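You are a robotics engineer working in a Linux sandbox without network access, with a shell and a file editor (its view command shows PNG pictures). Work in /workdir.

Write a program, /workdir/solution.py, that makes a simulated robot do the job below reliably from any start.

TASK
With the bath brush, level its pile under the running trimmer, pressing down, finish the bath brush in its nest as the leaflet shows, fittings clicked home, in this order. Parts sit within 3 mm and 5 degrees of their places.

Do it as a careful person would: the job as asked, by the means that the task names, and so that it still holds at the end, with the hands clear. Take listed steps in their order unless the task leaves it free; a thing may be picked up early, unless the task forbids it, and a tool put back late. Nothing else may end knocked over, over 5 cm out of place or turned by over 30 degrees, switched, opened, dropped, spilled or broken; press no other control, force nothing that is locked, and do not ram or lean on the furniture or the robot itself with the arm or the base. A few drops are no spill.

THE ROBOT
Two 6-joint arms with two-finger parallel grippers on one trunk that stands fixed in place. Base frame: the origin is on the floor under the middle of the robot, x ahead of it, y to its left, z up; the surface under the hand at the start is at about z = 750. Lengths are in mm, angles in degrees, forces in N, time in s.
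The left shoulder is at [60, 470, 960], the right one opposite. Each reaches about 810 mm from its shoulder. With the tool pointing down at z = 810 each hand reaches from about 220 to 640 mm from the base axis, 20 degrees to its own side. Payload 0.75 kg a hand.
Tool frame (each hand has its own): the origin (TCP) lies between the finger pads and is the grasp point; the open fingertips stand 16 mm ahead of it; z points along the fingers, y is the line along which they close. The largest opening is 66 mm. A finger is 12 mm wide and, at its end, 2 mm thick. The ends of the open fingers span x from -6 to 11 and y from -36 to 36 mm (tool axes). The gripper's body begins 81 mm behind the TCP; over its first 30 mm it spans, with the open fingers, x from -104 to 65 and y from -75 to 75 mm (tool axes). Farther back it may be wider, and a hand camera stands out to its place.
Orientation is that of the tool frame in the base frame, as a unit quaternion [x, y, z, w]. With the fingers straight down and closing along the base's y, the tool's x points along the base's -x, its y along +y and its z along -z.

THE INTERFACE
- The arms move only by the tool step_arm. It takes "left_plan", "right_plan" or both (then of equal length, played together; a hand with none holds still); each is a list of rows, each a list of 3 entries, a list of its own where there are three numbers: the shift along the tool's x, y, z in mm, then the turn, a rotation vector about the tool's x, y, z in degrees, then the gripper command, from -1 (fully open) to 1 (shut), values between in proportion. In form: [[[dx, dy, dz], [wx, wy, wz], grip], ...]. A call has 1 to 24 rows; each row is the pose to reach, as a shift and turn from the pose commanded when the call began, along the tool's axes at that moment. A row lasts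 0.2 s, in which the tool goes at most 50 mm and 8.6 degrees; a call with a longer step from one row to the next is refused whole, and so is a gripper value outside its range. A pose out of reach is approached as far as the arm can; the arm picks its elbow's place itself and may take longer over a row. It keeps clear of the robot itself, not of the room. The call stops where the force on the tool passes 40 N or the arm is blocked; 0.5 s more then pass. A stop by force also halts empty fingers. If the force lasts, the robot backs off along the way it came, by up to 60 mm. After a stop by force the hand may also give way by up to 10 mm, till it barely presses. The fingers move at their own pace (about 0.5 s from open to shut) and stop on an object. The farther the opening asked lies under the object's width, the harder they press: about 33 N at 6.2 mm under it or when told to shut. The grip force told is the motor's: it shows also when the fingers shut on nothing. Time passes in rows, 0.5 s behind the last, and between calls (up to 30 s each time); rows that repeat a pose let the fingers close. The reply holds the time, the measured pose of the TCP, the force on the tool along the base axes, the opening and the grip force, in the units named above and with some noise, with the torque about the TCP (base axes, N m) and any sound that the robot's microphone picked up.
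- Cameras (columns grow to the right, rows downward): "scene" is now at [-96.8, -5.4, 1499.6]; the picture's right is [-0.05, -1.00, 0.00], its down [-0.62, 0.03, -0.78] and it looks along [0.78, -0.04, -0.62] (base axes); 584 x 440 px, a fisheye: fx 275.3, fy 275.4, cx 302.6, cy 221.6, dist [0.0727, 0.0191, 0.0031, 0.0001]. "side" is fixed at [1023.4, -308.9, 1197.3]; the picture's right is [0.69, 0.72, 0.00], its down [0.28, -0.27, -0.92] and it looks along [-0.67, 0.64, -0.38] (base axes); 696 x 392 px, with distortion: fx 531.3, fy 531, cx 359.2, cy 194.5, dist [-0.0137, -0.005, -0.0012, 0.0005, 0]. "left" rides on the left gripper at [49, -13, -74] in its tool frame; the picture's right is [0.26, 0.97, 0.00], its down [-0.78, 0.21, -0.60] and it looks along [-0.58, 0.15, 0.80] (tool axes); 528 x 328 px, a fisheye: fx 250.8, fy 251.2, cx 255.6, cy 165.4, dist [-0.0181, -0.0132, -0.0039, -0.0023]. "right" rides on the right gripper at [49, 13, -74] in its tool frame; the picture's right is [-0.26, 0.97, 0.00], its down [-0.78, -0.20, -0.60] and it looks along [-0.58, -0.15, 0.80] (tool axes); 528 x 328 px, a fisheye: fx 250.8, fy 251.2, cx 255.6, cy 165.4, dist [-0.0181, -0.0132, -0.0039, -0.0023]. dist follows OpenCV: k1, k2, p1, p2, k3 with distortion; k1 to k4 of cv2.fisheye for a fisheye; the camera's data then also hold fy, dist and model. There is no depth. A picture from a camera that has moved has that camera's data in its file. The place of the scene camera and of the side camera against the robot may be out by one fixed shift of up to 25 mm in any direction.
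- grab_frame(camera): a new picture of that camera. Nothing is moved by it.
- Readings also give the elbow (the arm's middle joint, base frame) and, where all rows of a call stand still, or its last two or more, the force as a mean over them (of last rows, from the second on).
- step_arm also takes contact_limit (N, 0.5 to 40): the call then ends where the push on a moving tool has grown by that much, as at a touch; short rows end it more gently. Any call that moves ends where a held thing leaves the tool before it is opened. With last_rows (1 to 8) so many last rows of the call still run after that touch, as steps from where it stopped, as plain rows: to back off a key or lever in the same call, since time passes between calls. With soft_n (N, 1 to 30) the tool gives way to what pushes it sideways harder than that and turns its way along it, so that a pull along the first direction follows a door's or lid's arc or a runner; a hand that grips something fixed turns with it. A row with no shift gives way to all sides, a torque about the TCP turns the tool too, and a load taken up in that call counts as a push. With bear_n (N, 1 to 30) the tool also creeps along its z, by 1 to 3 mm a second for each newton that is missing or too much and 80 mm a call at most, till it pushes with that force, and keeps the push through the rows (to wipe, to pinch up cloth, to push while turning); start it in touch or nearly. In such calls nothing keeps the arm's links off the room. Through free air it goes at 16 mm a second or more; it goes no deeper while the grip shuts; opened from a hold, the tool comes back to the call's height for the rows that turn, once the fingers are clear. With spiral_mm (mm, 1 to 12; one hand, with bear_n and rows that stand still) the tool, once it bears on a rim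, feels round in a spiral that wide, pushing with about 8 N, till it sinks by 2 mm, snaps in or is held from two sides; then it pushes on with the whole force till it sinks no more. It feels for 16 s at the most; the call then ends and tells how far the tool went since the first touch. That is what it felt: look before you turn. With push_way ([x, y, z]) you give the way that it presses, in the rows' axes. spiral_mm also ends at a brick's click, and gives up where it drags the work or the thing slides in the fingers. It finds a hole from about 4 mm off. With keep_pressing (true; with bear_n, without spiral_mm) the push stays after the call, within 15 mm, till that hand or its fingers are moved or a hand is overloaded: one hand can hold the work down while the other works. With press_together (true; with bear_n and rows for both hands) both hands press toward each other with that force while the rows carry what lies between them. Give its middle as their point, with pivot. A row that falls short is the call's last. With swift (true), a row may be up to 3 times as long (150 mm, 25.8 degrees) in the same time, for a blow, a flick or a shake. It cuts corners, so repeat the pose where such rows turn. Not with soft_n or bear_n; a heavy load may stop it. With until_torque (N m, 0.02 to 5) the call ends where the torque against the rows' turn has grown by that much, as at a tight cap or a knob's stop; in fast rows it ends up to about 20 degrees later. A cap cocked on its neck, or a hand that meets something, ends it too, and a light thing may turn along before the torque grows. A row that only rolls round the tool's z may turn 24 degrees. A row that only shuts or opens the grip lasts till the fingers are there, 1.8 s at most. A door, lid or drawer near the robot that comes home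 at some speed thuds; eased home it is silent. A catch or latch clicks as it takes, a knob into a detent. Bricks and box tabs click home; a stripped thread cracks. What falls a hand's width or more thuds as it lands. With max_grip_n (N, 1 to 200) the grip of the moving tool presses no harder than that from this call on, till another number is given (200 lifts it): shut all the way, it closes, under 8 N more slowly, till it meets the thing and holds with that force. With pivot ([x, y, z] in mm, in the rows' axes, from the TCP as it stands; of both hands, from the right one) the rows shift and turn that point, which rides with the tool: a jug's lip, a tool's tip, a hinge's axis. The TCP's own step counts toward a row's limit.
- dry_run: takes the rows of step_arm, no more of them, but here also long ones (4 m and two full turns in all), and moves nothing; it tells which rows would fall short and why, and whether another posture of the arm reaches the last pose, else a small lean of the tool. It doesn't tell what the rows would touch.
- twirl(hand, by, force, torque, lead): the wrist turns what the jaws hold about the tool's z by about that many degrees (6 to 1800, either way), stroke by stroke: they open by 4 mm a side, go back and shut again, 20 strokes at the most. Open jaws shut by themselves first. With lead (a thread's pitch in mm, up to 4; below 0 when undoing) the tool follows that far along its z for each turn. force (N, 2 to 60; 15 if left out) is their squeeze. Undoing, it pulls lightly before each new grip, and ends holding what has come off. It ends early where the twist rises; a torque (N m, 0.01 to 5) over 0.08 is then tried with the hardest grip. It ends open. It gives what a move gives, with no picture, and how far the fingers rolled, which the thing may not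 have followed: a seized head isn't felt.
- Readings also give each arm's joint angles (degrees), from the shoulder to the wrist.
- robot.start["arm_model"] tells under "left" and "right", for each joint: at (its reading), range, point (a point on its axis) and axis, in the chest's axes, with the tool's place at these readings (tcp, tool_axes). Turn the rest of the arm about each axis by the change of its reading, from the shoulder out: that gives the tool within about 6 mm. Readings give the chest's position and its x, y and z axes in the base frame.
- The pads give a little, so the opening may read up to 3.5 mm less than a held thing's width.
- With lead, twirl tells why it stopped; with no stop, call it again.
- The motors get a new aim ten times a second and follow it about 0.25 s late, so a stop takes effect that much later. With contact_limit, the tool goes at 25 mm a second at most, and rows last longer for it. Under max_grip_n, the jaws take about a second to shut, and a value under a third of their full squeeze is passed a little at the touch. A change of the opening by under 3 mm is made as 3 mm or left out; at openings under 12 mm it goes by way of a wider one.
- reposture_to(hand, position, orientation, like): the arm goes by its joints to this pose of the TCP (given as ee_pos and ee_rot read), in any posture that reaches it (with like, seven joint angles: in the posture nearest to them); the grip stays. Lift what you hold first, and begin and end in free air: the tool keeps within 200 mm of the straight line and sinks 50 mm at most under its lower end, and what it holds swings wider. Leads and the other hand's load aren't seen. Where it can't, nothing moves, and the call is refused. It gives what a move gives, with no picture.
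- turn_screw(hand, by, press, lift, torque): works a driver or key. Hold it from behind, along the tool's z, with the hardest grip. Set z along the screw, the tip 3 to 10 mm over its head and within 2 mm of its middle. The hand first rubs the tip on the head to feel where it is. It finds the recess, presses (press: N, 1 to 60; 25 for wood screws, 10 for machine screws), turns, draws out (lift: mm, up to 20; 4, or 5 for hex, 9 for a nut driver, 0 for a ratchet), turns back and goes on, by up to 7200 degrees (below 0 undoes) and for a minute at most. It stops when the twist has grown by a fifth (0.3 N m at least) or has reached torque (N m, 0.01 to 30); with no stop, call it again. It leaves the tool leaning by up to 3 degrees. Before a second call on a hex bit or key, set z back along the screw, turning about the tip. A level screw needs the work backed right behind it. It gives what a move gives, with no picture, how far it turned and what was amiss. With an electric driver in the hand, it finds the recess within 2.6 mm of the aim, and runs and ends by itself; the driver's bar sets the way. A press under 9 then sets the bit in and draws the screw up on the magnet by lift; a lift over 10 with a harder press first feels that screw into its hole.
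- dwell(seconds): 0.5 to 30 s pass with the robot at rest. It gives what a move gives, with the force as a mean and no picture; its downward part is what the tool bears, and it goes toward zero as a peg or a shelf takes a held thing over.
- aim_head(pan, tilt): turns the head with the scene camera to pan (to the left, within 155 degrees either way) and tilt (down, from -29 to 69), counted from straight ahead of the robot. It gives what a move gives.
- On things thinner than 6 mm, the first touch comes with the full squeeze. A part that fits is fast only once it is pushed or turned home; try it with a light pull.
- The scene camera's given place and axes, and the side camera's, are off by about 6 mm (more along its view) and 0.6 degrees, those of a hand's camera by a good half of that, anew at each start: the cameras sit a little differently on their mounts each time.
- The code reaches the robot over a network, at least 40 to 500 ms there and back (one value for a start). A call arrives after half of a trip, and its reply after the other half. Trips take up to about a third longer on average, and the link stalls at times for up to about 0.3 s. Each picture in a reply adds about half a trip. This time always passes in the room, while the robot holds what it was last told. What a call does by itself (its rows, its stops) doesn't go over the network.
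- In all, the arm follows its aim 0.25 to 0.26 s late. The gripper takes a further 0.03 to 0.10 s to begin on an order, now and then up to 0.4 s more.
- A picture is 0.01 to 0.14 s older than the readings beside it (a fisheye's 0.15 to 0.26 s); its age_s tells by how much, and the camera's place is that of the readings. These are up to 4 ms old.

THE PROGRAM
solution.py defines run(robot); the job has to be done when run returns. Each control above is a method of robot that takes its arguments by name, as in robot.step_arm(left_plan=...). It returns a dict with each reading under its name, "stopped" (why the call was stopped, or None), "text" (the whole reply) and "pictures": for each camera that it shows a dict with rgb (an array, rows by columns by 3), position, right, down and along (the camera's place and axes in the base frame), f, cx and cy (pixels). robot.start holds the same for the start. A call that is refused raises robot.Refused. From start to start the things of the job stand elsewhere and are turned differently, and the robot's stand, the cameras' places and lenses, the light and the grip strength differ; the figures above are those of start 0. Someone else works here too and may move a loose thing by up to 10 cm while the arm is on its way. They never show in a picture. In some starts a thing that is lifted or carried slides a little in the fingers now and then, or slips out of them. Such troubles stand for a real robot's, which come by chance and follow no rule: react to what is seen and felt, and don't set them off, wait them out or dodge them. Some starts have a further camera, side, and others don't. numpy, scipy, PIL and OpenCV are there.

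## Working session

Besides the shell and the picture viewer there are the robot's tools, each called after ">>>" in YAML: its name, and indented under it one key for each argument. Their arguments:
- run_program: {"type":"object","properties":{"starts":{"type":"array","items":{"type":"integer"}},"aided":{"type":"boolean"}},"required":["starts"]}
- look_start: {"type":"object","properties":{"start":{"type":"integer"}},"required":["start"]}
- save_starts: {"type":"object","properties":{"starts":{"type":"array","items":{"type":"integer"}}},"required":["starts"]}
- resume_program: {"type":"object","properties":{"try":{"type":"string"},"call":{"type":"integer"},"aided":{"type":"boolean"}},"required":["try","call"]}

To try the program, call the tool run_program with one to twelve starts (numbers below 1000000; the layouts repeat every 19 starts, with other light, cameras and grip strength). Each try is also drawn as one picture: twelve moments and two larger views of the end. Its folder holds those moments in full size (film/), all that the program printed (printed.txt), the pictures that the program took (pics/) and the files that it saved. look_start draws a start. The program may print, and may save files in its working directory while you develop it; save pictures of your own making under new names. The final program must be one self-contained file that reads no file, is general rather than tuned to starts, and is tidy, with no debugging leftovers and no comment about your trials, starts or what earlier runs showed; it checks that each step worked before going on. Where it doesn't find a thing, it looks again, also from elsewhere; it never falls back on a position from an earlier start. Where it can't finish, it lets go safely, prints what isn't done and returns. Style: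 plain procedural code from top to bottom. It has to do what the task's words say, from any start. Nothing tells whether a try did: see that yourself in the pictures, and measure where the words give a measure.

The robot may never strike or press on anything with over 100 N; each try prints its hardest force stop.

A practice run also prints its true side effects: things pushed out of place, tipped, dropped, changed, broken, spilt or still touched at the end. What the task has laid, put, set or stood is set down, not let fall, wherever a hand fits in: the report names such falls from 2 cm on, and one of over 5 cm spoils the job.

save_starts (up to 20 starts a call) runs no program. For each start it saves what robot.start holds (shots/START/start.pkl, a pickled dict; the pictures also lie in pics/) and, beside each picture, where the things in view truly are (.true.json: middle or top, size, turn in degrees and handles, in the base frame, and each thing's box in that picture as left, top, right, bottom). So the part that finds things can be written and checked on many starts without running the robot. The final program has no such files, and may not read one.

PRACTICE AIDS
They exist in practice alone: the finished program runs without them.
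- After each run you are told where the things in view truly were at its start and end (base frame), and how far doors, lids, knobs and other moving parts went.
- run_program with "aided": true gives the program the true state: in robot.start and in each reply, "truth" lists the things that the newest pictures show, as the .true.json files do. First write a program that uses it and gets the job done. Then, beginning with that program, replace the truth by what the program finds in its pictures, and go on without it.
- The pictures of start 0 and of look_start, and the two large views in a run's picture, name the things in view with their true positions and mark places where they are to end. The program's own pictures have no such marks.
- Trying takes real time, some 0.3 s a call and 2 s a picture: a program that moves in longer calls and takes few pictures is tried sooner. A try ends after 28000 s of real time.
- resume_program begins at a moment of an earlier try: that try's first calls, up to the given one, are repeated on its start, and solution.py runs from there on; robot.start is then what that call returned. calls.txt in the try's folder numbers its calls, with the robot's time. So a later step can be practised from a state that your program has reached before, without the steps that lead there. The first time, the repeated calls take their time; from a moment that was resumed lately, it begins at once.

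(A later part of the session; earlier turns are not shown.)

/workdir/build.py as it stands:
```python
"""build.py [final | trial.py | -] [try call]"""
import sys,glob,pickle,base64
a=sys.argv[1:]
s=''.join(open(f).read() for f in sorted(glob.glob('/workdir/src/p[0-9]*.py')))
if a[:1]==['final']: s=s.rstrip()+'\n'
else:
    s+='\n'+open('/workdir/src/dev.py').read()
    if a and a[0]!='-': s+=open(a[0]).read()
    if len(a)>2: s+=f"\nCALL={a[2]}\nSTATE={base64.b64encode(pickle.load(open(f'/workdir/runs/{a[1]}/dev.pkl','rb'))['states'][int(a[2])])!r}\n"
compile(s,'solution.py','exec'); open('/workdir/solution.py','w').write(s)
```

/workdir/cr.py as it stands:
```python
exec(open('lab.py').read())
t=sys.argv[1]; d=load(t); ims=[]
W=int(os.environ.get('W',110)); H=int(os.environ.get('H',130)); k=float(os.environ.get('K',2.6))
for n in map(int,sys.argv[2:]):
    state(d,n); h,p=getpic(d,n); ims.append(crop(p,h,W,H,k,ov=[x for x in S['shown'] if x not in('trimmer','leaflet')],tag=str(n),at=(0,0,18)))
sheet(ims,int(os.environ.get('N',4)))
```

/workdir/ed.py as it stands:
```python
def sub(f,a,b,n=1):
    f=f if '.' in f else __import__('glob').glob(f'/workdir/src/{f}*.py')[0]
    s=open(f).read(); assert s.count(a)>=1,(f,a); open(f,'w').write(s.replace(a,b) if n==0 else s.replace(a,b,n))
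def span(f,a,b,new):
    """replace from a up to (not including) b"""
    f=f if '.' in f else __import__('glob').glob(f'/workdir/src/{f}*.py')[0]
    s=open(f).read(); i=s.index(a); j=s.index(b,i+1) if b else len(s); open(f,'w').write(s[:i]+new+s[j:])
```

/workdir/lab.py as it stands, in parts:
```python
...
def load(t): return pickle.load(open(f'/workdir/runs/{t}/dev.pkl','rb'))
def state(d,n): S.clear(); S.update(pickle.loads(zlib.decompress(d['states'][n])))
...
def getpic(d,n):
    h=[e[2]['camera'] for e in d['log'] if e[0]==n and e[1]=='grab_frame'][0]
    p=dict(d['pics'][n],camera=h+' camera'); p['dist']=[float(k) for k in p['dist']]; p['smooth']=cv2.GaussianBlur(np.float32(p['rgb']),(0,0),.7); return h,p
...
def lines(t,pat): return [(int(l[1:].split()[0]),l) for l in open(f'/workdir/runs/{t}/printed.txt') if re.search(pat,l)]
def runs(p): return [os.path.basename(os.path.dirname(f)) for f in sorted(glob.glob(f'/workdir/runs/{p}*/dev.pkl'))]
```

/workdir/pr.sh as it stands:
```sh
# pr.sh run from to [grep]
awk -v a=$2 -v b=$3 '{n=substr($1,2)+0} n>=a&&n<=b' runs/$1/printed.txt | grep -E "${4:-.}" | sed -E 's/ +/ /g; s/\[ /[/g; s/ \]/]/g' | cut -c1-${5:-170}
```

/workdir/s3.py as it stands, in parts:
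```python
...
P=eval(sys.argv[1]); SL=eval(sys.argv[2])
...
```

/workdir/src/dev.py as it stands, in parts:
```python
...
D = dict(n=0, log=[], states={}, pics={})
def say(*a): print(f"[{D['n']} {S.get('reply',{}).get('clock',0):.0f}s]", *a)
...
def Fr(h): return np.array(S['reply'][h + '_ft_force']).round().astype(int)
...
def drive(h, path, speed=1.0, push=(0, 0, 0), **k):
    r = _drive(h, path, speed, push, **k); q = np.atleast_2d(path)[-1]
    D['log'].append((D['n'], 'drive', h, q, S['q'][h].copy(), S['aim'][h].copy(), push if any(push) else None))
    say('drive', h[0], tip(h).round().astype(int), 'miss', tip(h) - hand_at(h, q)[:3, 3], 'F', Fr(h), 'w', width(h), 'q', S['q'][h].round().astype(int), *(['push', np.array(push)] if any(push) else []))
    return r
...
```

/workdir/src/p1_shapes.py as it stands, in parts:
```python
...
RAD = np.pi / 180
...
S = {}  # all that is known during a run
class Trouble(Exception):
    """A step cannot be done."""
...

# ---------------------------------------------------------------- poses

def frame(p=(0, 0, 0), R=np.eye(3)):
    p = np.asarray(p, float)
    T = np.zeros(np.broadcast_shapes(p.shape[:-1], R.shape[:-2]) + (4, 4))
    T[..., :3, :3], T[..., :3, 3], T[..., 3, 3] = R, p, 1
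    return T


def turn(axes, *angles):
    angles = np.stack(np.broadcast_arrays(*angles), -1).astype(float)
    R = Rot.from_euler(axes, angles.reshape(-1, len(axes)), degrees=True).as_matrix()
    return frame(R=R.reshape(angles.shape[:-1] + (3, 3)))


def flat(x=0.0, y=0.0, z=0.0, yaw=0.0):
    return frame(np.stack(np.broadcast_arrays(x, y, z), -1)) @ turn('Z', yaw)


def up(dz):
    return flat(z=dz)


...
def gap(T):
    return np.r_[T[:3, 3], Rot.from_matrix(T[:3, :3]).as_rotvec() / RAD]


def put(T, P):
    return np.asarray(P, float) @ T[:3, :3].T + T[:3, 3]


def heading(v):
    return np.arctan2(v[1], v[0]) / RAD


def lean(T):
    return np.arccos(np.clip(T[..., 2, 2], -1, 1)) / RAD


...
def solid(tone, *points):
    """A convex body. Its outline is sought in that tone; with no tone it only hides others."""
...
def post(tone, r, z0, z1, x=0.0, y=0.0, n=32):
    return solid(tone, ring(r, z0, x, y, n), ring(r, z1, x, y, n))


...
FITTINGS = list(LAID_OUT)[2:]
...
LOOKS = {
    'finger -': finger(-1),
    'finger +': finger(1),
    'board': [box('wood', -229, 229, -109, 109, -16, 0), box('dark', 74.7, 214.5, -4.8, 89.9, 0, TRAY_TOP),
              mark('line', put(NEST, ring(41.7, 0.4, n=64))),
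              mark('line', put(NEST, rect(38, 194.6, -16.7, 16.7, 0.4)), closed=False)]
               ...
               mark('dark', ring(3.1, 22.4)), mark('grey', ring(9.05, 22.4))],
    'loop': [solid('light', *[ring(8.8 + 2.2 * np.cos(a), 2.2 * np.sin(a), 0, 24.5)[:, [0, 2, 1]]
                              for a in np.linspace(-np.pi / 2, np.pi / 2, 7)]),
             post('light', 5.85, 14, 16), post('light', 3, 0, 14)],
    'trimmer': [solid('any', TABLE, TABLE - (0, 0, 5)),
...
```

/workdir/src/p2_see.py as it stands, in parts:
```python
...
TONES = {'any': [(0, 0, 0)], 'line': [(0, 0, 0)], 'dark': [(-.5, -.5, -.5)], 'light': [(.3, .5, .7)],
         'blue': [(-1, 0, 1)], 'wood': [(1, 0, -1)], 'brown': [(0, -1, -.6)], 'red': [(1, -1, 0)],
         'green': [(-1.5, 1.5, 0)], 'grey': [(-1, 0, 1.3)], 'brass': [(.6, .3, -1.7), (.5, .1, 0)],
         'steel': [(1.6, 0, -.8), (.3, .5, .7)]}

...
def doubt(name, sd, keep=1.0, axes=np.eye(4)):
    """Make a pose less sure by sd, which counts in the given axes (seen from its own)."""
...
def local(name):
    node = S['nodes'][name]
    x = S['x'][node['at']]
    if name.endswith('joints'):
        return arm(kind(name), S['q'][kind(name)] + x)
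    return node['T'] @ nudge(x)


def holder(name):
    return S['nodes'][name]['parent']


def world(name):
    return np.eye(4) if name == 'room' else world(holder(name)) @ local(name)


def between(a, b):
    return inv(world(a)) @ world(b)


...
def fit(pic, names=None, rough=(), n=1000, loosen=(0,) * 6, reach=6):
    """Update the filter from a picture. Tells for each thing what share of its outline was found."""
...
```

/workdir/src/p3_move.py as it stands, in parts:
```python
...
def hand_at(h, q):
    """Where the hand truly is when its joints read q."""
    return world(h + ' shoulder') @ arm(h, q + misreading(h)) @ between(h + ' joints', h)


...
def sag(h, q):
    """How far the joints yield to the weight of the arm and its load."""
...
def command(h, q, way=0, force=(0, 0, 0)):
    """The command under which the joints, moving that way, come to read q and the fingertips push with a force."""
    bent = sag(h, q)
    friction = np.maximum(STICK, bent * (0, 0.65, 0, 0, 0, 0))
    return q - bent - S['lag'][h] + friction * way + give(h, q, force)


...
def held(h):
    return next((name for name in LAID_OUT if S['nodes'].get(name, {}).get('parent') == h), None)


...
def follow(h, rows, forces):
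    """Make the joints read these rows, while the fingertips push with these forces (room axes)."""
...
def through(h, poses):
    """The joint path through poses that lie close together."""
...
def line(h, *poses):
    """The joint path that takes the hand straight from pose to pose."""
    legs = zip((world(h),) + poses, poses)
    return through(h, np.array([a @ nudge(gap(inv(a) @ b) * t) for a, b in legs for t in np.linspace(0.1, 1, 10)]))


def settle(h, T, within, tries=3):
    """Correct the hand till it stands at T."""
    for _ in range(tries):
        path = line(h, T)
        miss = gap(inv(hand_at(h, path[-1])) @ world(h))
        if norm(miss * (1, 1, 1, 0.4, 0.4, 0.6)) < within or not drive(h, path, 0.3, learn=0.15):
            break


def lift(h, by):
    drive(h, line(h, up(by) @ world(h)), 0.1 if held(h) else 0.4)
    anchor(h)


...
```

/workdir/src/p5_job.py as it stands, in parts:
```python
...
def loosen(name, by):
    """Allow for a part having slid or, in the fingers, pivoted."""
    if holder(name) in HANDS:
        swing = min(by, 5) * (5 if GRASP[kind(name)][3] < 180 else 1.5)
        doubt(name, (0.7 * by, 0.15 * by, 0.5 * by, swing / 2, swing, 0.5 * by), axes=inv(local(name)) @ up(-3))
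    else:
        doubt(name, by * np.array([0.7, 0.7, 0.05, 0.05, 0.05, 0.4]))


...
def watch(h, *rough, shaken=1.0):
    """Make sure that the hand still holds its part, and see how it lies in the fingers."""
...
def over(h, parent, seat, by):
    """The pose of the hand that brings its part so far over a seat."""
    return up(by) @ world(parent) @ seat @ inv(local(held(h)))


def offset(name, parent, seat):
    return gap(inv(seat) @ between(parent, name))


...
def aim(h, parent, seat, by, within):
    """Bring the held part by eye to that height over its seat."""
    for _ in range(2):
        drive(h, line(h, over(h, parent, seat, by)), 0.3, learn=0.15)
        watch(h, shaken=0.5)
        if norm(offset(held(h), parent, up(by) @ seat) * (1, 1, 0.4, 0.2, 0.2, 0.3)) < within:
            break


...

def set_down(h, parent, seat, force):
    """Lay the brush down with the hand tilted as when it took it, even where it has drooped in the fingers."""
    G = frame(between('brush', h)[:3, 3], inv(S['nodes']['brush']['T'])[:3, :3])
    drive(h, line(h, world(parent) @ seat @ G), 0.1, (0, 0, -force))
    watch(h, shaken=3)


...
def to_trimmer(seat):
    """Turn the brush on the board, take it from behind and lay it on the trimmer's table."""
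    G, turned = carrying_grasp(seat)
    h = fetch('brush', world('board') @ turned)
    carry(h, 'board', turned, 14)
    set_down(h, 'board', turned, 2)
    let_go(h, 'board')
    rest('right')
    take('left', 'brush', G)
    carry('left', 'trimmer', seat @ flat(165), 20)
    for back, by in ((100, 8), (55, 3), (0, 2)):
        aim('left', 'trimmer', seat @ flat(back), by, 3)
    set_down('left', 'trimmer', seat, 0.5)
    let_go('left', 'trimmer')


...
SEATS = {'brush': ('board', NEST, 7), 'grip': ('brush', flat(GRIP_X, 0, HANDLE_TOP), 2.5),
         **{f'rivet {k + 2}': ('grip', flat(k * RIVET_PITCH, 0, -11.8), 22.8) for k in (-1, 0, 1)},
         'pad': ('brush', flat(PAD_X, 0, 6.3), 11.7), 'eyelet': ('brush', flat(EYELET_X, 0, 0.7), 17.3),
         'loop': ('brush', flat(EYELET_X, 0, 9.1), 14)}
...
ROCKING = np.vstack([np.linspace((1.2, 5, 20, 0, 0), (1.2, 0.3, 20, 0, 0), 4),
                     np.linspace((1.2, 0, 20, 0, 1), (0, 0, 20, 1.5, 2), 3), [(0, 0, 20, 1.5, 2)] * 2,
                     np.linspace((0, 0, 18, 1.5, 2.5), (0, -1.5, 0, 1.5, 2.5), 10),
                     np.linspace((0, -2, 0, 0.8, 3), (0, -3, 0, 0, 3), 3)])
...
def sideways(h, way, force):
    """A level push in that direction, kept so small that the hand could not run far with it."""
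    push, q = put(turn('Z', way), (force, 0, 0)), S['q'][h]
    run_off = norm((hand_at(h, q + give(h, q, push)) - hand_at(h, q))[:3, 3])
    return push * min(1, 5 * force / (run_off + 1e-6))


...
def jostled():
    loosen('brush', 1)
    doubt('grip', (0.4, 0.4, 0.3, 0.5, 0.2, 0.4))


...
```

```bash
cd /workdir && for r in runs/06[015]*; do z=$(grep -m1 '> carry grip' $r/printed.txt | sed -E 's/.*hand \[ *//' | awk '{print $3}'); n=$(grep -c '> aim grip' $r/printed.txt); q=$(grep -m1 'choose grip' $r/printed.txt | awk '{print substr($6,1,1) $8}'); echo -n "${r: -3} $q z$z n$n | "; done; echo; bash pr.sh 065_start313 221 247 'drive|  at |jaws' 120; bash pr.sh 065_start310 0 999 '.' 130 | grep -A14 -m1 'choose grip' | grep -v look
```

```text
266 l0 z3.4 n1 | 267 l0 z5. n2 | 268 r8 z4.2 n2 | 269 l0 z4.7 n1 | 271 r0 z3.9 n1 | 272 l8 z3.2 n1 | 273 r16 z4.5 n1 | 275 l0 z3.7 n1 | 276 r8 z3.6 n1 | 277 l0 z4.5 n3 | 281  z n0 | 283 r24 z4.6 n2 | 287 r8 z3.3 n1 | 289 l0 z4.7 n1 | 290 r0 z3.8 n1 | 293 r8 z4.3 n1 | 294 l0 z3.9 n1 | 297 r8 z4.6 n2 | 298 l0 z3.3 n1 | 299  z n0 | 300 l0 z4. n12 | 301 l0 z3.7 n3 | 302 r24 z4.4 n1 | 303 l0 z4.3 n1 | 304 l0 z3.2 n2 | 305 l0 z4.6 n1 | 306 r8 z3.6 n1 | 307 l0 z3.8 n2 | 308 l0 z6.6 n1 | 309 r0 z5.4 n1 | 310 l8 z1. n26 | 311 r8 z3.9 n1 | 312 r8 z4.6 n1 | 313 l0 z4.9 n8 | 314 r8 z9.4 n21 | 315 l0 z6.2 n1 | 
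[221 396s] at [-1.5 -3.2 13.5 1. 1.4 0.] 
[222 398s] drive l [259 178 796] miss [0.4 -0.8 0.1] F [-1 0 2] w 23.5 q [53 17 119 6 43 -46]
[223 398s] at [0.1 -0.7 6.5 0.8 0. -0.1] 
[224 400s] drive l [259 177 793] miss [0.2 -1.1 5.1] F [-4 3 17] w 23.5 q [53 18 119 7 42 -46]
[226 405s] at [0.1 0.1 1.2 0.6 1.9 -0.] 
[227 407s] drive l [259 178 804] miss [0.5 0.7 -0.4] F [1 0 -5] w 23.5 q [53 16 119 7 44 -46]
[228 407s] at [-1.5 -0.9 14.9 0.7 1.8 0.6] 
[229 410s] drive l [258 178 796] miss [-0.6 0.6 -0.2] F [0 -1 4] w 23.5 q [52 17 120 10 41 -49]
[230 410s] at [-1.4 -1.9 6.1 0.6 0.3 -0.2] 
[231 411s] drive l [259 177 796] miss [-0.2 -0.6 0.3] F [-5 4 1] w 23.5 q [52 17 119 10 42 -49]
[232 411s] at [-0.1 -1.6 6.8 0.2 0.3 -0.] 
[233 414s] drive l [260 176 792] miss [0.5 -1.6 3.2] F [1 -2 10] w 23.5 q [52 17 120 11 41 -50]
[235 418s] at [0.5 0.2 0.8 0.1 1.6 0.2] 
[236 421s] drive l [260 178 804] miss [0.3 0.5 -0.5] F [0 0 -4] w 23.5 q [51 15 120 10 43 -49]
[237 421s] at [-0.7 -0.3 14.4 -0.1 1.7 0.7] 
[238 423s] drive l [258 178 797] miss [-1. 0.1 0.7] F [0 -3 2] w 23.5 q [51 16 121 13 40 -52]
[239 423s] at [-0.5 -1.9 7.2 0.1 0.1 -0.] 
[240 425s] drive l [258 178 796] miss [-0.6 -0.1 -0.4] F [-4 5 1] w 23.5 q [51 16 121 13 39 -53]
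[241 425s] at [-0.5 -1.7 6.1 -0. 0.1 -0.1] 
[242 427s] drive l [260 177 792] miss [0.8 -1.1 3.4] F [0 -1 9] w 23.5 q [51 16 121 13 38 -53]
[244 431s] at [0.6 0.3 0.8 0.3 1.4 0.1] 
[245 433s] jaws (40,) {} 40.5 0.0 moved [1.3 -0.2 -0.3]
[246 435s] drive l [260 178 815] miss [-0.1 0.4 -0.5] F [-1 0 -5] w 40.5 q [51 13 121 12 42 -52]
[226 358s] > choose grip left tilt 8 [61. 62. 40. 4. 71. 152.] [50. 29. 100. 7. 45. 137.] cost 47
[227 361s] drive l [341 -80 814] miss [-2.4 -0.7 -1.5] F [-8 15 0] w 45.8 q [61 59 37 4 77 152]
[229 364s] drive l [343 -80 773] miss [0.2 0.1 -1.1] F [2 -1 3] w 45.8 q [61 62 40 4 72 152]
[231 365s] drive l [343 -78 769] miss [-0.3 1.2 -1.6] F [-2 1 3] w 45.8 q [61 62 40 4 71 152]
[232 366s] drive l [341 -80 771] miss [-1.5 -0. 0.] F [-8 15 2] w 45.8 q [62 62 40 4 72 152]
[233 367s] drive l [342 -79 768] miss [-1. 1. -2.9] F [7 -13 -1] w 45.8 q [61 62 40 4 71 152]
[234 368s] jaws (0,) {} 23.3 25.2 moved [0.2 0.3 -0.3]
[235 368s] > take left grip in hand [0.2 0.1 1.1 12.9 -0.2 -179.5] w 23.3 
[236 371s] drive l [343 -79 793] miss [2.1 -0.2 4.2] F [0 1 -3] w 23.3 q [61 60 40 4 73 153]
[238 375s] drive l [341 106 801] miss [-0.2 -0.2 0.3] F [7 -7 -2] w 23.3 q [50 28 99 8 48 137]
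```

```bash
cd /workdir && cat > fr.py <<'E'
exec(open('lab.py').read())
rows=[]
for t in runs('065')+runs('061'):
    d=load(t)
    for e in d['log']:
        if e[1]=='drive' and e[6] is None and e[0] in d['states'] and e[0]-1 in d['states']:
            n,_,h,q,qa,aim,_=e; state(d,n-1); q0=S['q'][h]; lag=S['lag'][h].copy()
            c0=command(h,q); fr=command(h,q,1)-c0; way=(aim-c0)/fr
            if abs(way-way.round()).max()>0.2: continue
            z=world(h)[2,3]; Jw=np.array([(hand_at(h,q+x*.01)-hand_at(h,q))[:3,3]*100 for x in np.eye(6)]).T
            state(d,n); learned=abs(S['lag'][h]-lag).max()>1e-9
            if learned: rows.append(dict(t=t,n=n,h=h,q=q,q0=q0,qa=qa,way=way.round(),fr=fr,lag=lag,sag=sag(h,q),J=Jw,held=held(h)))
pickle.dump(rows,open('/tmp/fr.pkl','wb')); print(len(rows))
E
python fr.py; cat > fr2.py <<'E'
import pickle,numpy as np
np.set_printoptions(precision=2,suppress=True,linewidth=220)
R=[r for r in pickle.load(open('/tmp/fr.pkl','rb')) if r['held']!='brush']
g=lambda k,A:np.array([r[k] for r in A])
dq=g('q',R)-g('q0',R); m=g('qa',R)-g('q',R); w=g('way',R)
for lo,hi in ((0,.05),(.05,.15),(.15,.3),(.3,.6),(.6,1.5),(1.5,5),(5,400)):
    print(lo,hi,' '.join('%4d %5.2f±%.2f|'%(k.sum(),np.median((m[:,j]*np.sign(dq[:,j]))[k]),1.48*np.median(abs((m[:,j]*np.sign(dq[:,j]))[k]-np.median((m[:,j]*np.sign(dq[:,j]))[k])))) for j in range(6) for k in [(abs(dq[:,j])>=lo)&(abs(dq[:,j])<hi)]))
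for t in sorted({r['t'] for r in R})[-12:]:
    A=[r for r in R if r['t']==t and r['h']=='left']; m=g('qa',A)-g('q',A); w=g('way',A)
    print(t,len(A),np.array([np.median((m*w)[w[:,j]!=0,j]) for j in range(6)]),np.median([abs(r['J']@(r['qa']-r['q'])) for r in A],0)*1.48)
E
python fr2.py
```

```text
2605
0 0.05  398 -0.02±0.06|  117 -0.01±0.07|   86 -0.03±0.10|  186  0.01±0.19|   64 -0.04±0.18|  157 -0.03±0.13|
0.05 0.15  516  0.01±0.09|  173  0.02±0.13|  153  0.11±0.22|  325  0.06±0.21|  106  0.06±0.27|  280  0.05±0.20|
0.15 0.3  398 -0.03±0.12|  211  0.04±0.15|  176  0.06±0.21|  358  0.02±0.23|  147  0.09±0.26|  288  0.05±0.24|
0.3 0.6  213 -0.04±0.15|  276  0.00±0.14|  296  0.01±0.22|  345  0.02±0.26|  231  0.02±0.24|  323  0.02±0.28|
0.6 1.5  117  0.01±0.12|  315 -0.02±0.16|  387  0.02±0.27|  388  0.02±0.31|  281 -0.02±0.27|  334 -0.02±0.35|
1.5 5  131  0.02±0.12|  414 -0.00±0.17|  420  0.01±0.25|  384  0.10±0.24|  460  0.01±0.28|  238  0.03±0.34|
5 400  571  0.02±0.14|  838  0.01±0.19|  826 -0.01±0.29|  358  0.17±0.31| 1055  0.01±0.27|  724 -0.00±0.27|
065_start304 149 [-0.04  0.   -0.04 -0.02 -0.06 -0.01] [1.05 1.09 1.15]
065_start305 60 [ 0.04  0.01  0.12  0.1   0.08 -0.08] [0.84 0.95 0.68]
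065_start306 43 [-0.04 -0.01 -0.03  0.12 -0.05  0.01] [1.15 1.18 0.93]
065_start307 83 [-0.07  0.03  0.13  0.03  0.05  0.02] [1.45 1.03 1.31]
065_start308 62 [ 0.02 -0.02  0.06  0.1   0.04  0.14] [1.08 1.24 1.18]
065_start309 61 [-0.05  0.08 -0.03  0.17  0.01  0.08] [1.32 1.32 2.17]
065_start310 103 [ 0.05 -0.    0.04  0.07  0.09  0.  ] [0.69 0.86 0.76]
065_start311 29 [-0.    0.03  0.07 -0.    0.04  0.07] [0.63 1.08 1.43]
065_start312 48 [-0.05  0.03  0.09 -0.03  0.06 -0.01] [0.67 0.86 0.93]
065_start313 128 [-0.02  0.04  0.04  0.06  0.02  0.02] [0.96 0.81 1.06]
065_start314 92 [ 0.01 -0.02  0.06  0.05  0.02 -0.07] [0.97 1.1  1.44]
065_start315 53 [-0.   -0.05 -0.07  0.08 -0.02  0.01] [0.82 1.26 1.36]
```

```bash
cd /workdir && bash pr.sh 065_start314 0 999 '.' 130 | grep -A12 -m1 'choose grip' | grep -v look | tail -5; cat > lt.py <<'E'
exec(open('lab.py').read())
from multiprocessing import Pool
VAR={'light':[(.3,.5,.7)],'both.5':[(.3,.5,.7),(-.15,-.25,-.35)],'both1':[(.3,.5,.7),(-.3,-.5,-.7)],'both.25':[(.3,.5,.7),(-.1,-.13,-.17)]}
for p in LOOKS['loop']: p['tone']='white'
def one(t):
    L=lines(t,'> choose loop')
    if not L: return None
    d=load(t); a=L[0][0]; e=[n for n,l in lines(t,'> (rock_in|drop_in) loop')]
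    if not e: return None
    out={}
    for v in VAR:
        TONES['white']=VAR[v]; o=[]; last=-9
        for n,l in lines(t,'look'):
            if a<n<=e[0]+1:
                if n>last+1:
                    state(d,n-1); h,p=getpic(d,n); hd=holder('loop')==h
                    if hd: loosen('loop',1)
                    T=local('loop'); r=fit(p,rough=['board']+['loop']*hd); o.append((r['loop'],norm(gap(inv(T)@local('loop'))[:3]),hd))
                last=n
        out[v]=np.array(o)
    return t,out
with Pool(4) as P: R=[r for r in P.map(one,runs('065')+runs('061')+runs('060')) if r]
for v in VAR:
    A=np.vstack([o[v] for t,o in R]); print(v,'share pct',np.percentile(A[:,0],(2,10,50)),'moved held',np.percentile(A[A[:,2]>0,1],(50,90,98)),'standing',np.percentile(A[A[:,2]==0,1],(50,90,98)))
for t,o in R:
    if o['light'][:,0].min()<.4: print(t,o['light'][:,0],o['both.5'][:,0])
E
nproc; OMP_NUM_THREADS=1 python lt.py
```

```text
[239 380s] drive r [339 -134 769] miss [-1.4 -0.3 -1.6] F [1 2 3] w 46.1 q [49 31 102 7 43 -44]
[240 381s] drive r [340 -132 770] miss [-0.4 0.9 -0.4] F [-1 -1 -5] w 46.1 q [49 31 102 7 43 -44]
[241 382s] jaws (0,) {} 23.5 23.7 moved [0.2 1. 0.3]
[242 382s] > take right grip in hand [-2.2 -0.1 4.2 11.9 0.3 179.6] w 23.5 
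[243 385s] drive r [342 -130 792] miss [1.1 0.1 -0.2] F [0 -1 -5] w 23.5 q [49 28 101 6 46 -43]
2
light share pct [0.32 0.62 0.78] moved held [0.36 0.89 1.53] standing [0.03 0.12 0.2 ]
both.5 share pct [0.5  0.69 0.82] moved held [0.32 0.87 1.87] standing [0.04 0.12 0.21]
both1 share pct [0.52 0.73 0.84] moved held [0.34 0.87 1.87] standing [0.03 0.12 0.21]
both.25 share pct [0.39 0.64 0.79] moved held [0.35 0.9  2.39] standing [0.03 0.11 0.21]
065_start304 [0.31 0.26 0.24 0.22 0.39 0.37 0.34] [0.48 0.52 0.69 0.72 0.43 0.45 0.46]
```

```bash
cd /workdir && bash pr.sh 065_start314 242 262 'look|  at ' 130 | sed -E 's/r-[0-9.]+ r\+[0-9.]+//; s/ (r[123]|pd|et|lp|tr|lt)[0-9.]+//g'; N=4 W=220 H=170 K=1.5 python cr.py 065_start314 242 244 246 248 251 253 255 262
```

```text
[242 382s] look r  bd0.69 bh0.87 gp0.73 held [-2.2 -0.1 4.2 11.9 0.3 179.6]
[244 385s] look r  bd0.80 bh0.90 gp0.74 held [-2.3 -0.2 4.2 12.1 0.5 179.5]
[246 389s] look r  bd0.63 bh0.77 gp0.29 held [-4. -0.1 4.4 -9.8 -1.6 -179.1]
[247 389s] look r  bd0.66 bh0.71 gp0.72 held [-3.8 0.3 9.4 -16.9 -1.1 -179.2]
[247 389s] at [2.5 -0.9 8.9 0. -3.3 -0.2] 
[249 391s] look r  bd0.66 bh0.56 gp0.55 held [-3.6 0.2 9.6 16.7 2.7 179.]
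[249 391s] at [-1.2 -1. 6.1 1. 0.2 0.] 
[251 393s] look r  bd0.81 bh0.87 gp0.55 held [-3.5 0.2 9.9 16.8 2.4 178.9]
[251 393s] at [-0.5 -1.6 4.1 -0.4 -0.1 0.4] 
[254 400s] look r  bd0.79 bh0.77 gp0.54 held [-3.2 0.2 9.9 -16.6 -2.1 -179.1]
[254 400s] at [-2.5 -0.3 2.5 -0.1 0.5 -0.2] 
[256 402s] look r  bd0.80 bh0.79 gp0.70 held [-3.4 0.3 9.8 -16.6 -1.7 -179.]
[256 402s] at [-3.7 0.1 17.5 -0.5 0.5 -0.6] 
[258 404s] look r  bd0.83 bh0.70 gp0.56 held [-3.3 0.2 9.8 -16.9 -1.1 -179.1]
[258 404s] at [0. 0.2 4.9 -0.5 -0.4 0.1] 
[261 410s] look r  bd0.84 bh0.66 gp0.56 held [-3.2 0.2 9.8 -16.3 -1.4 -179.]
[261 410s] at [-4.5 0.3 2.1 0.2 1. -0.3] Traceback (most recent call last):
  File "/workdir/cr.py", line 5, in <module>
    state(d,n); h,p=getpic(d,n); ims.append(crop(p,h,W,H,k,ov=[x for x in S['shown'] if x not in('trimmer','leaflet')],tag=str(n),at=(0,0,18)))
                    ~~~~~~^^^^^
  File "<string>", line 9, in getpic
IndexError: list index out of range
```

View /tmp/m.jpg

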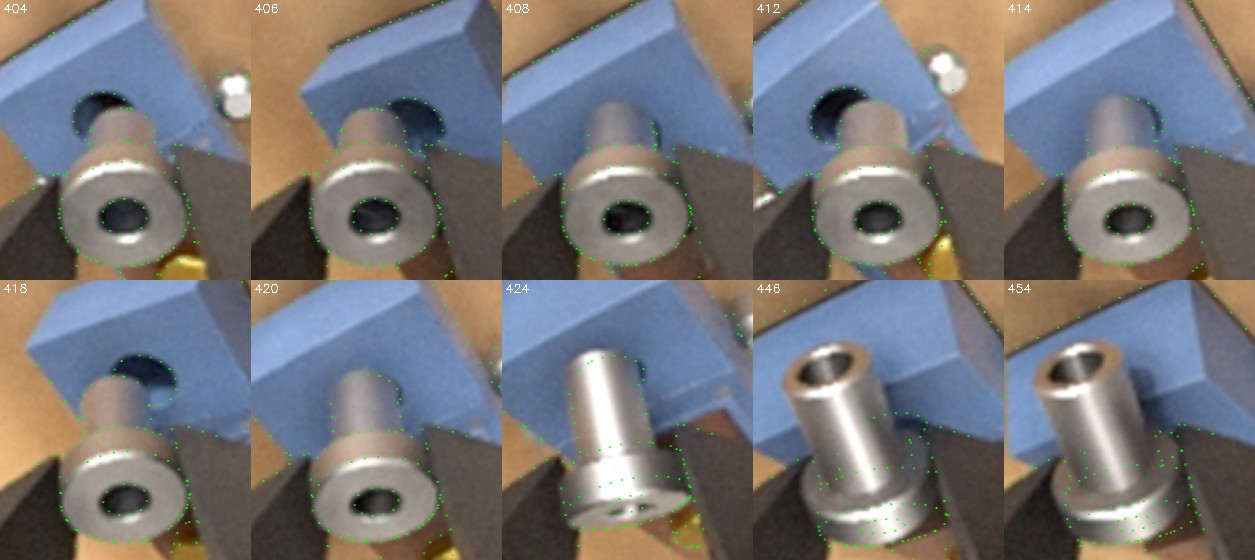

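```bash
cd /workdir && rm -rf src_v6 && cp -r src src_v6 && cat > /tmp/e.py <<'E'
from ed import *
# the loop shows against dark and against glare
sub('p2',"'steel': [(1.6, 0, -.8), (.3, .5, .7)]}","'steel': [(1.6, 0, -.8), (.3, .5, .7)], 'white': [(.3, .5, .7), (-.15, -.25, -.35)]}")
sub('p1',"'loop': [solid('light',","'loop': [solid('white',")
sub('p1',"post('light', 5.85, 14, 16), post('light', 3, 0, 14)","post('white', 5.85, 14, 16), post('white', 3, 0, 14)")
span('p3','def settle(','def lift(','''def settle(h, T, within):
    """Correct the hand till it stands at T."""
    for near in np.linspace(within, 1.7 * within, 8):
        path = line(h, T)
        miss = gap(inv(hand_at(h, path[-1])) @ world(h))
        if norm(miss * (1, 1, 1, 0.4, 0.4, 0.6)) < near or not drive(h, path, 0.3, learn=0.15):
            break


''')
sub('p5','''        drive(h, line(h, over(h, parent, seat, by)), 0.3, learn=0.15)
        watch(h, shaken=0.5)
''','''        if not drive(h, line(h, over(h, parent, seat, by)), 0.3, learn=0.15):
            raise Trouble(f'the {held(h)} was stopped on its way')
        watch(h, shaken=0.5)
''')
sub('p5','''seat @ flat(165), 20)
    for back, by in ((100, 8), (55, 3), (0, 2)):''','''seat @ flat(165), 22)
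    for back, by in ((165, 22), (105, 18), (55, 5), (0, 2)):''')
sub('p5','''    else:
        doubt(name, by * np.array([0.7, 0.7, 0.05, 0.05, 0.05, 0.4]))''','''    else:
        stands = name in FITTINGS and lean(world(name)) < 20
        doubt(name, min(by, 1.5 if stands else by) * np.array([0.7, 0.7, 0.05, 0.05, 0.05, 0.4]))''')
span('p5','def set_down(','# -------','''def as_taken(h):
    """The hand in the axes of its part, but tilted as when it took it."""
    return frame(between(held(h), h)[:3, 3], inv(S['nodes'][held(h)]['T'])[:3, :3])


def set_down(h, parent, seat, force):
    """Lay the brush down flat, even where it has drooped in the fingers."""
    drive(h, line(h, world(parent) @ seat @ as_taken(h)), 0.1, (0, 0, -force))
    watch(h, shaken=3)


''')
E
PYTHONPATH=. python /tmp/e.py
cat > xr.py <<'E'
def rock2(h, parent, seat, depth, way, s, c, fd, fs):
    def canted(back, z, cant):
        mouth = flat(*put(world(parent) @ seat, (0, 0, depth)), way)
        return mouth @ flat(-back, 0, z) @ turn('Y', cant) @ inv(mouth) @ over(h, parent, seat, depth)
    drive(h, line(h, canted(s, 7.5, c)), 0.3, learn=0.15)
    watch(h, shaken=0.5)
    D['pre'] = rel(h)
    if not fd:
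        back, z, cant, aside, down = ROCKING.T
    else:
        drive(h, line(h, canted(s, 2, c), canted(s, -1, c)), 0.05)
        D['touch'] = rel(h)
        back, z, cant, aside, down = np.vstack([np.linspace((s, 0, c, 0, fd), (0, -.5, c, fs, fd), 4), [(0, -.5, c, fs, fd)] * 2,
              np.linspace((0, -.5, .9 * c, fs, fd), (0, -1.5, 0, 1.5, fd), 12), np.linspace((0, -1.5, 0, .8, 4), (0, -2, 0, 0, 5), 3)]).T
        z = z + offset(held(h), parent, seat)[2] - depth
    follow(h, through(h, canted(back, z, cant)), np.outer(aside, sideways(h, way, 1)) - np.outer(down, (0, 0, 1)))
def rel(h):
    name = held(h); P = world(SEATS[name][0]) @ SEATS[name][1]
    return (inv(flat(*P[:3, 3], heading(world(h)[:, 1]) + 90)) @ world(name))[:3, 3] - (0, 0, SEATS[name][2])
def piv(h): return (np.arcsin(local(held(h))[0, 2]) - np.arcsin(S['nodes'][held(h)]['T'][0, 2])) / RAD
def straighten(h):
    T = world(held(h))
    drive(h, line(h, flat(*T[:3, 3], heading(T[:, 0])) @ as_taken(h)), 0.1, (0, 0, -5))
VAR = dict(A=(1.2, 20, 0, 0), B=(1.5, 20, 3, 1.5), C=(1.5, 28, 3, 1.5), D=(3, 28, 4.5, 2.5))
def trial(robot):
    name = 'eyelet'; h = holder(name); parent, seat, depth = SEATS[name]
    for side in (90, -90):
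        for cross in (0, 1.5, -1.5, 0.7, -0.7):
            for v in VAR:
                hx = heading(over(h, parent, seat, 0)[:, 1]) + 90
                sh = inv(world(parent))[:3, :3] @ put(turn('Z', hx), (cross, 0, 0))
                p0 = piv(h); D['touch'] = ''
                rock2(h, parent, seat @ frame(sh), depth, hx + side, *VAR[v])
                jostled(); watch(h); r = rel(h); ok = r[2] < -2.3
                say('RES', v, side, cross, 'IN ' if ok else 'out', 'pre', D['pre'], 'touch', D['touch'], 'end', r, 'piv %.0f %.0f' % (p0, piv(h)), Fr(h)[2])
                if abs(piv(h)) > 2: straighten(h)
                drive(h, line(h, up(11 - r[2]) @ world(h)), 0.1)
                if abs(piv(h)) > 2: watch(h)
E
python build.py xr.py 065_start307 404
```

```text
(no output)
```

>>> resume_program:
  try: "065_start307"
  call: 404

```text
start 307: the program ran to its end; ended at 1384 s after 308 calls; force stops 0; side effects: bath eyelet is still touched; picture: runs/066_start307/film.png
truly, at the start (base frame, mm): bath brush middle [403.0, 164.0, 789.0], turned -89.0 degrees; work board middle [352.0, 76.0, 762.0], turned -89.0 degrees; wooden grip middle [300.0, -70.0, 771.0], turned -89.0 degrees; brass rivet middle [369.0, -19.0, 780.0], turned -89.0 degrees; brass rivet middle [370.0, -69.0, 780.0], turned -89.0 degrees; brass rivet middle [371.0, -119.0, 780.0], turned -89.0 degrees; red thumb pad middle [424.0, -18.0, 776.0], turned -89.0 degrees; steel eyelet middle [425.0, -68.0, 777.0], turned -89.0 degrees; white hanging loop middle [426.0, -119.0, 784.0], turned -89.0 degrees; fibre wad middle [533.0, -62.0, 754.0]; fibre wad middle [593.0, -136.0, 756.0]; matted fibre clump middle [581.0, -89.0, 757.0], turned -90.0 degrees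; fibre wad middle [603.0, -181.0, 757.0]; rough brush middle [596.0, 231.0, 911.0], turned 60.0 degrees; fibre wad middle [543.0, -13.0, 754.0]; matted fibre clump middle [580.0, -33.0, 761.0], turned -90.0 degrees
truly, at the end (base frame, mm): bath brush middle [295.0, 160.0, 789.0], turned -89.0 degrees; work board middle [352.0, 74.0, 762.0], turned -89.0 degrees; wooden grip middle [296.0, 113.0, 789.0], turned -89.0 degrees; brass rivet middle [296.0, 140.0, 786.0], turned -104.0 degrees; brass rivet middle [296.0, 113.0, 786.0], turned -74.0 degrees; brass rivet middle [297.0, 85.0, 786.0], turned -55.0 degrees; red thumb pad middle [295.0, 173.0, 782.0], turned 46.0 degrees; steel eyelet middle [293.0, 55.0, 810.0], turned -51.0 degrees; white hanging loop middle [425.0, -120.0, 784.0], turned -89.0 degrees; fibre wad middle [543.0, -13.0, 754.0]; fibre wad middle [533.0, -62.0, 754.0]; rough brush middle [563.0, 106.0, 773.0], turned 2.0 degrees; fibre wad middle [581.0, 28.0, 755.0]; matted fibre clump middle [580.0, -33.0, 761.0], turned -90.0 degrees; matted fibre clump middle [581.0, -89.0, 757.0], turned -90.0 degrees; matted fibre clump middle [601.0, -41.0, 763.0], turned -90.0 degrees
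truly, parts that move: clamp screw turns from 0 (shut) to 180 (open) degrees: 180 at the start, 180 to 180 on the way, 180 at the end; sanding drum turns from 0 (shut) to 360 (open) degrees: 338439 at the start, 338439 to 939207 on the way, 939207 at the end; trimmer head slides from -6 (shut) to 10 (open) mm: -0 at the start, -0.1 to -0 on the way, -0.1 at the end
```

```bash
cd /workdir; r=$(ls runs | tail -1); echo $r; bash pr.sh $r 0 9999 'RES|RAISED|Error|END' 170 | cut -d' ' -f4- | sort -s -k1,1; tail -5 runs/$r/printed.txt | cut -c1-200
```

```text
066_start307

A 90 0 out pre [0.4 -3. 9.5] touch end [1.1 1.5 -1.3] piv 1 -6 7
A 90 1.5 out pre [8.9 -3.5 18.4] touch end [5.5 5. -1.5] piv 13 7 11
A 90 -1.5 IN pre [-0.9 -1.5 7.6] touch end [-1.5 0.7 -7.2] piv -2 5 5
A 90 0.7 out pre [2.3 -1.3 9.2] touch end [2.3 6.6 -1.2] piv 6 2 10
A 90 -0.7 out pre [0.9 -2.3 6.3] touch end [0.7 1.8 -1.7] piv 4 4 9
A -90 0 out pre [1.2 3.9 8.4] touch end [0.2 -8.9 -0.8] piv 7 8 10
A -90 1.5 out pre [2.4 3.5 8.2] touch end [2.3 0.5 -0.7] piv 5 5 8
A -90 -1.5 IN pre [-0.7 2.7 8.] touch end [0.3 -0.3 -3.8] piv 4 5 5
A -90 0.7 out pre [1.6 1.4 7.6] touch end [1.5 0.1 -0.4] piv 6 6 7
A -90 -0.7 out pre [0.7 1.4 6.9] touch end [0. -0.1 -1.] piv 5 6 9
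B 90 0 IN pre [0.2 -3.3 6.8] touch [0.2 -3.6 0.4] end [-0.6 -0. -7.3] piv -8 -1 4
B 90 1.5 out pre [2.3 -2.3 6.7] touch [0. -2.1 -0.4] end [3.9 4.1 -1.3] piv 6 3 11
B 90 -1.5 IN pre [-0.4 -2.5 8.9] touch [-1.1 -2.7 -2.1] end [-1. 0.3 -8.9] piv 5 11 5
B 90 0.7 IN pre [1.5 -1. 7.6] touch [-0.9 -2.1 -1.] end [-0.6 0.7 -7.6] piv 3 10 7
B 90 -0.7 IN pre [0.2 -1.8 8.1] touch [-0.9 -2.9 -1.7] end [-0.6 0.5 -6.] piv 1 9 6
B -90 0 out pre [2.4 4.1 7.6] touch [-0. 3.1 0.8] end [2.8 -5.9 -1.1] piv 7 7 10
B -90 1.5 out pre [2.3 2.5 8.5] touch [0.7 1.1 0.3] end [1.6 -2.5 -0.5] piv 5 5 11
B -90 -1.5 IN pre [-1.1 1.5 8.4] touch [-1.8 2. -0.6] end [0.1 -0.4 -3.9] piv 5 5 8
B -90 0.7 out pre [3. 2.9 8.1] touch [0.9 1.2 0.3] end [1.9 0.1 -0.6] piv 6 6 8
B -90 -0.7 IN pre [0.6 1.7 7.7] touch [-0.4 2.1 -0.2] end [-0.3 -0.3 -3.2] piv 5 6 8
C 90 0 out pre [2.7 -3. 10.1] touch [-1.3 -0.8 4.1] end [2.5 7.2 -0.4] piv -1 -2 10
C 90 1.5 out pre [1.8 -2.5 8.6] touch [0.4 -2.5 0.9] end [2.3 1.7 -1.6] piv 3 -2 9
C 90 -1.5 out pre [0.3 -1.3 9.] touch [-3.6 0.5 3.2] end [1.4 7.8 -1.1] piv 5 3 6
C 90 0.7 out pre [3.8 -3.7 9.9] touch [-0.5 -0.5 3.2] end [4.1 6.8 -1.2] piv 7 5 10
C 90 -0.7 out pre [11.3 -6.1 5.7] touch [-0.1 -3.7 0.2] end [0.3 1.9 -2.2] piv 11 7 8
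C -90 0 out pre [1.1 3.6 8.] touch [1. 2.8 1.7] end [1. 0.3 -0.8] piv 7 7 8
C -90 1.5 out pre [3.3 3.1 7.9] touch [2.8 1.6 2.] end [2.8 -8.6 -0.3] piv 5 5 10
C -90 -1.5 IN pre [-1. 1.7 8.8] touch [-1.5 1.1 0.4] end [0.1 -0.5 -3.7] piv 5 5 5
C -90 0.7 out pre [0.8 3. 8.5] touch [0.6 1.5 1.1] end [1.8 0.2 -0.4] piv 5 6 8
C -90 -0.7 out pre [0.7 2.8 8.1] touch [-0.3 2.3 0.7] end [-0.8 -1.6 -0.6] piv 5 6 8
D 90 0 IN pre [-0.6 -5.3 10.] touch [-0.5 -4.4 -0.4] end [-0.4 1. -5.1] piv -2 8 7
D 90 1.5 out pre [1. -3.8 10.2] touch [0.7 -5.2 0.9] end [1.7 1.4 -1.5] piv -4 -2 9
D 90 -1.5 IN pre [-1. -3.6 8.4] touch [-2.1 -3.7 -0.3] end [-0.5 0.3 -7.5] piv 3 10 5
D 90 0.7 out pre [0.9 -3.2 9.] touch [1.3 -5.5 0.7] end [1.6 1.8 -2.] piv 4 6 8
D 90 -0.7 IN pre [0.3 -3.8 8.1] touch [-2.4 -4.3 -0.5] end [-0.9 -0.2 -7.3] piv 5 7 5
D -90 0 out pre [2. 4.4 8.3] touch [1.6 4.7 1.6] end [1.2 -0.2 -0.5] piv 6 6 12
D -90 1.5 out pre [3.6 3.7 8.2] touch [2.5 3.1 1.9] end [1.5 -2.1 -0.3] piv 5 5 8
D -90 -1.5 out pre [-0.6 4.8 8.7] touch [-1.3 3.6 0.8] end [-2.3 0.1 -0.2] piv 5 6 7
D -90 0.7 out pre [3.1 3.1 9.1] touch [-0.3 4. 1.3] end [2.1 -0.6 -0.9] piv 6 6 8
D -90 -0.7 out pre [1.2 5.1 7.8] touch [-1. 3.8 0.5] end [-0.3 -1.9 -0.6] piv 6 6 8
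[711 1384s] drive r [292  57 801] miss [-0.7  2.4  2.2] F [ 2  5 -4] w 14.3 q [ 63  48  60   8  66 -17]
[712 1384s] look r r-0.90 r+0.87 bd0.77 bh0.84 gp0.92 r30.87 et0.87 held [  2.7  -2.6   3.5   4.3   8.6 164. ]
[712 1384s]   at [-1.5 -2.2 30.8  6.2  3.3  0.4] 
[712 1384s] END
                                                                                                                                                                                                        
```

```bash
cd /workdir && ls -l --time-style=+%H:%M runs/066_start307/fit*.jpg | awk '{print $6}' | sed -n '1p;$p'; ls -l --time-style=+%H:%M runs/066_start307/film.png | awk '{print $6}'; grep -E 'look|RES' runs/066_start307/printed.txt | sed -E 's/ +/ /g; s/\[ /[/g; s/look.*et([0-9.]+).*held/et\1/; s/ pre.*//' | head -36 | cut -c1-70 | paste - - - | cut -c1-200;  grep -E 'drive' runs/066_start307/printed.txt | sed -E 's/.* w ([0-9.]+).*/\1/' | uniq -c | awk '{printf "%sx%s ",$1,$2}'; N=6 W=90 H=100 K=2.4 python cr.py 066_start307 $(grep look runs/066_start307/printed.txt | cut -c2-4 | head -18)
```

```text
20:40
21:20
00:00
[406 670s] et0.79 [0.2 -0.1 15.9 9.4 -0.6 164.5]	[408 676s] et0.85 [-0. -0.2 15.8 20.7 -0.7 163.6]	[408 676s] RES A 90 0 out
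[411 680s] et0.84 [-0.2 -0.1 15.7 22.9 -0.8 163.3]	[413 684s] et0.78 [-0.3 -0.1 15.7 22.6 -1.3 163.2]	[416 692s] et0.83 [0.4 -0.2 15.4 12.4 -0.5 164.2]
[416 692s] RES B 90 0 IN	[419 699s] et0.79 [0.3 -0.1 15.4 16.6 -2.1 163.7]	[422 710s] et0.85 [0.4 -0.2 15.3 14.6 -2.1 163.9]
[422 710s] RES C 90 0 out	[425 715s] et0.82 [0.4 -0.2 15.3 14.1 -1.6 163.9]	[427 720s] et0.77 [0.5 -0.2 15.3 13.1 -2.3 163.9]
[430 728s] et0.75 [1.5 -0.4 15.3 -0.1 0.4 164.3]	[430 728s] RES D 90 0 IN	[433 733s] et0.79 [2.2 -0.8 16. -6.6 2.4 164.2]
[435 738s] et0.78 [1.8 -0.6 15.7 0.5 0.6 164.3]	[437 744s] et0.68 [2. -0.7 15.5 1. -0.3 164.3]	[437 744s] RES A 90 1.5 out
[440 751s] et0.82 [1.7 -0.7 15.2 3.1 -0.3 164.3]	[442 755s] et0.80 [1.6 -0.6 15.1 3.5 0.1 164.3]	[445 763s] et0.77 [1.6 -0.6 14.8 6.6 -1.2 164.2]
[445 763s] RES B 90 1.5 out	[448 770s] et0.82 [1.4 -0.6 14.6 7.5 -0.2 164.2]	[450 774s] et0.75 [1.3 -0.6 14.5 7.3 -0. 164.1]
[453 782s] et0.85 [1.1 -0.7 14.1 14.8 -0.5 163.6]	[453 782s] RES C 90 1.5 out	[456 788s] et0.86 [0.8 -0.6 13.9 16.7 -0.5 163.4]
[458 792s] et0.75 [0.7 -0.5 13.8 16.9 -0.9 163.2]	[461 800s] et0.90 [1.6 -0.8 13.1 14.1 -1.7 163.4]	[461 800s] RES D 90 1.5 out
[464 806s] et0.86 [1.4 -0.6 12.9 15.1 -2.6 163.1]	[466 812s] et0.80 [2.3 -0.9 12.7 3.8 0. 163.6]	[466 812s] RES A 90 -1.5 IN
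[469 818s] et0.89 [2.2 -0.8 12.5 4.4 -0.7 163.6]	[471 821s] et0.76 [2.2 -0.8 12.4 4.2 -0.1 163.5]	[474 829s] et0.69 [3. -1. 12.5 -4. 1.6 163.5]
66x16.7 8x15.3 42x15.0 28x14.6 4x14.3 
```

View /tmp/m.jpg

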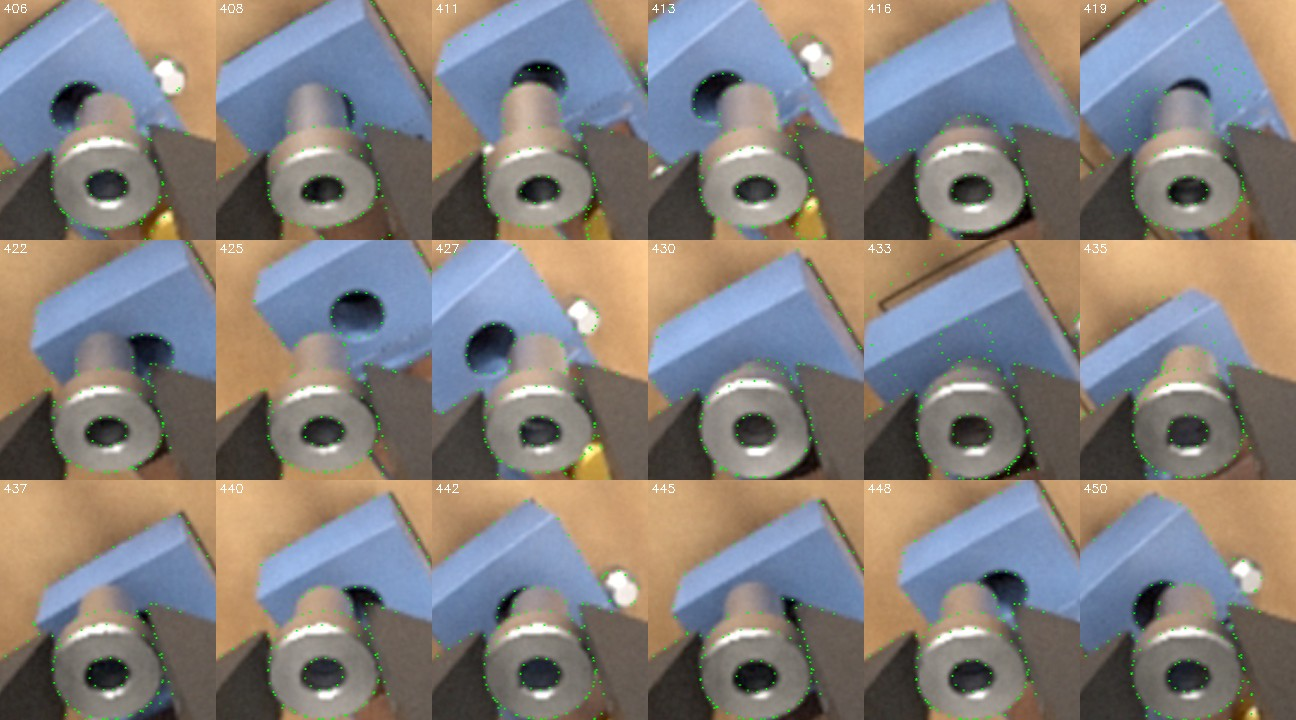

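```bash
cd /workdir; for r in 065_start305 065_start307 065_start308 065_start311; do a=$(grep -m1 "choose grip" runs/$r/printed.txt | cut -c2-4); e=$(grep -m1 "choose eyelet" runs/$r/printed.txt | cut -c2-4); echo $r $(ls -l --time-style=+%H:%M:%S runs/$r/fit*.jpg | awk '{print $6}' | sed -n '1p;$p') grip $(ls -l --time-style=+%H:%M:%S runs/$r/fit$a.jpg | awk '{print $6}') eyelet $(ls -l --time-style=+%H:%M:%S runs/$r/fit$e.jpg | awk '{print $6}') $(grep END runs/$r/printed.txt); done; uptime
```

```text
065_start305 18:00:35 18:39:24 grip 18:20:59 eyelet 18:33:24 [458 819s] END
065_start307 18:03:12 19:02:05 grip 18:22:08 eyelet 18:34:31 [660 1172s] END
065_start308 18:05:45 18:42:55 grip 18:23:42 eyelet 18:37:10 [442 770s] END
065_start311 18:00:43 18:29:47 grip 18:18:43 eyelet 18:26:19 [432 768s] END
 21:28:00 up 17:27,  0 users,  load average: 0.02, 0.01, 0.00
```

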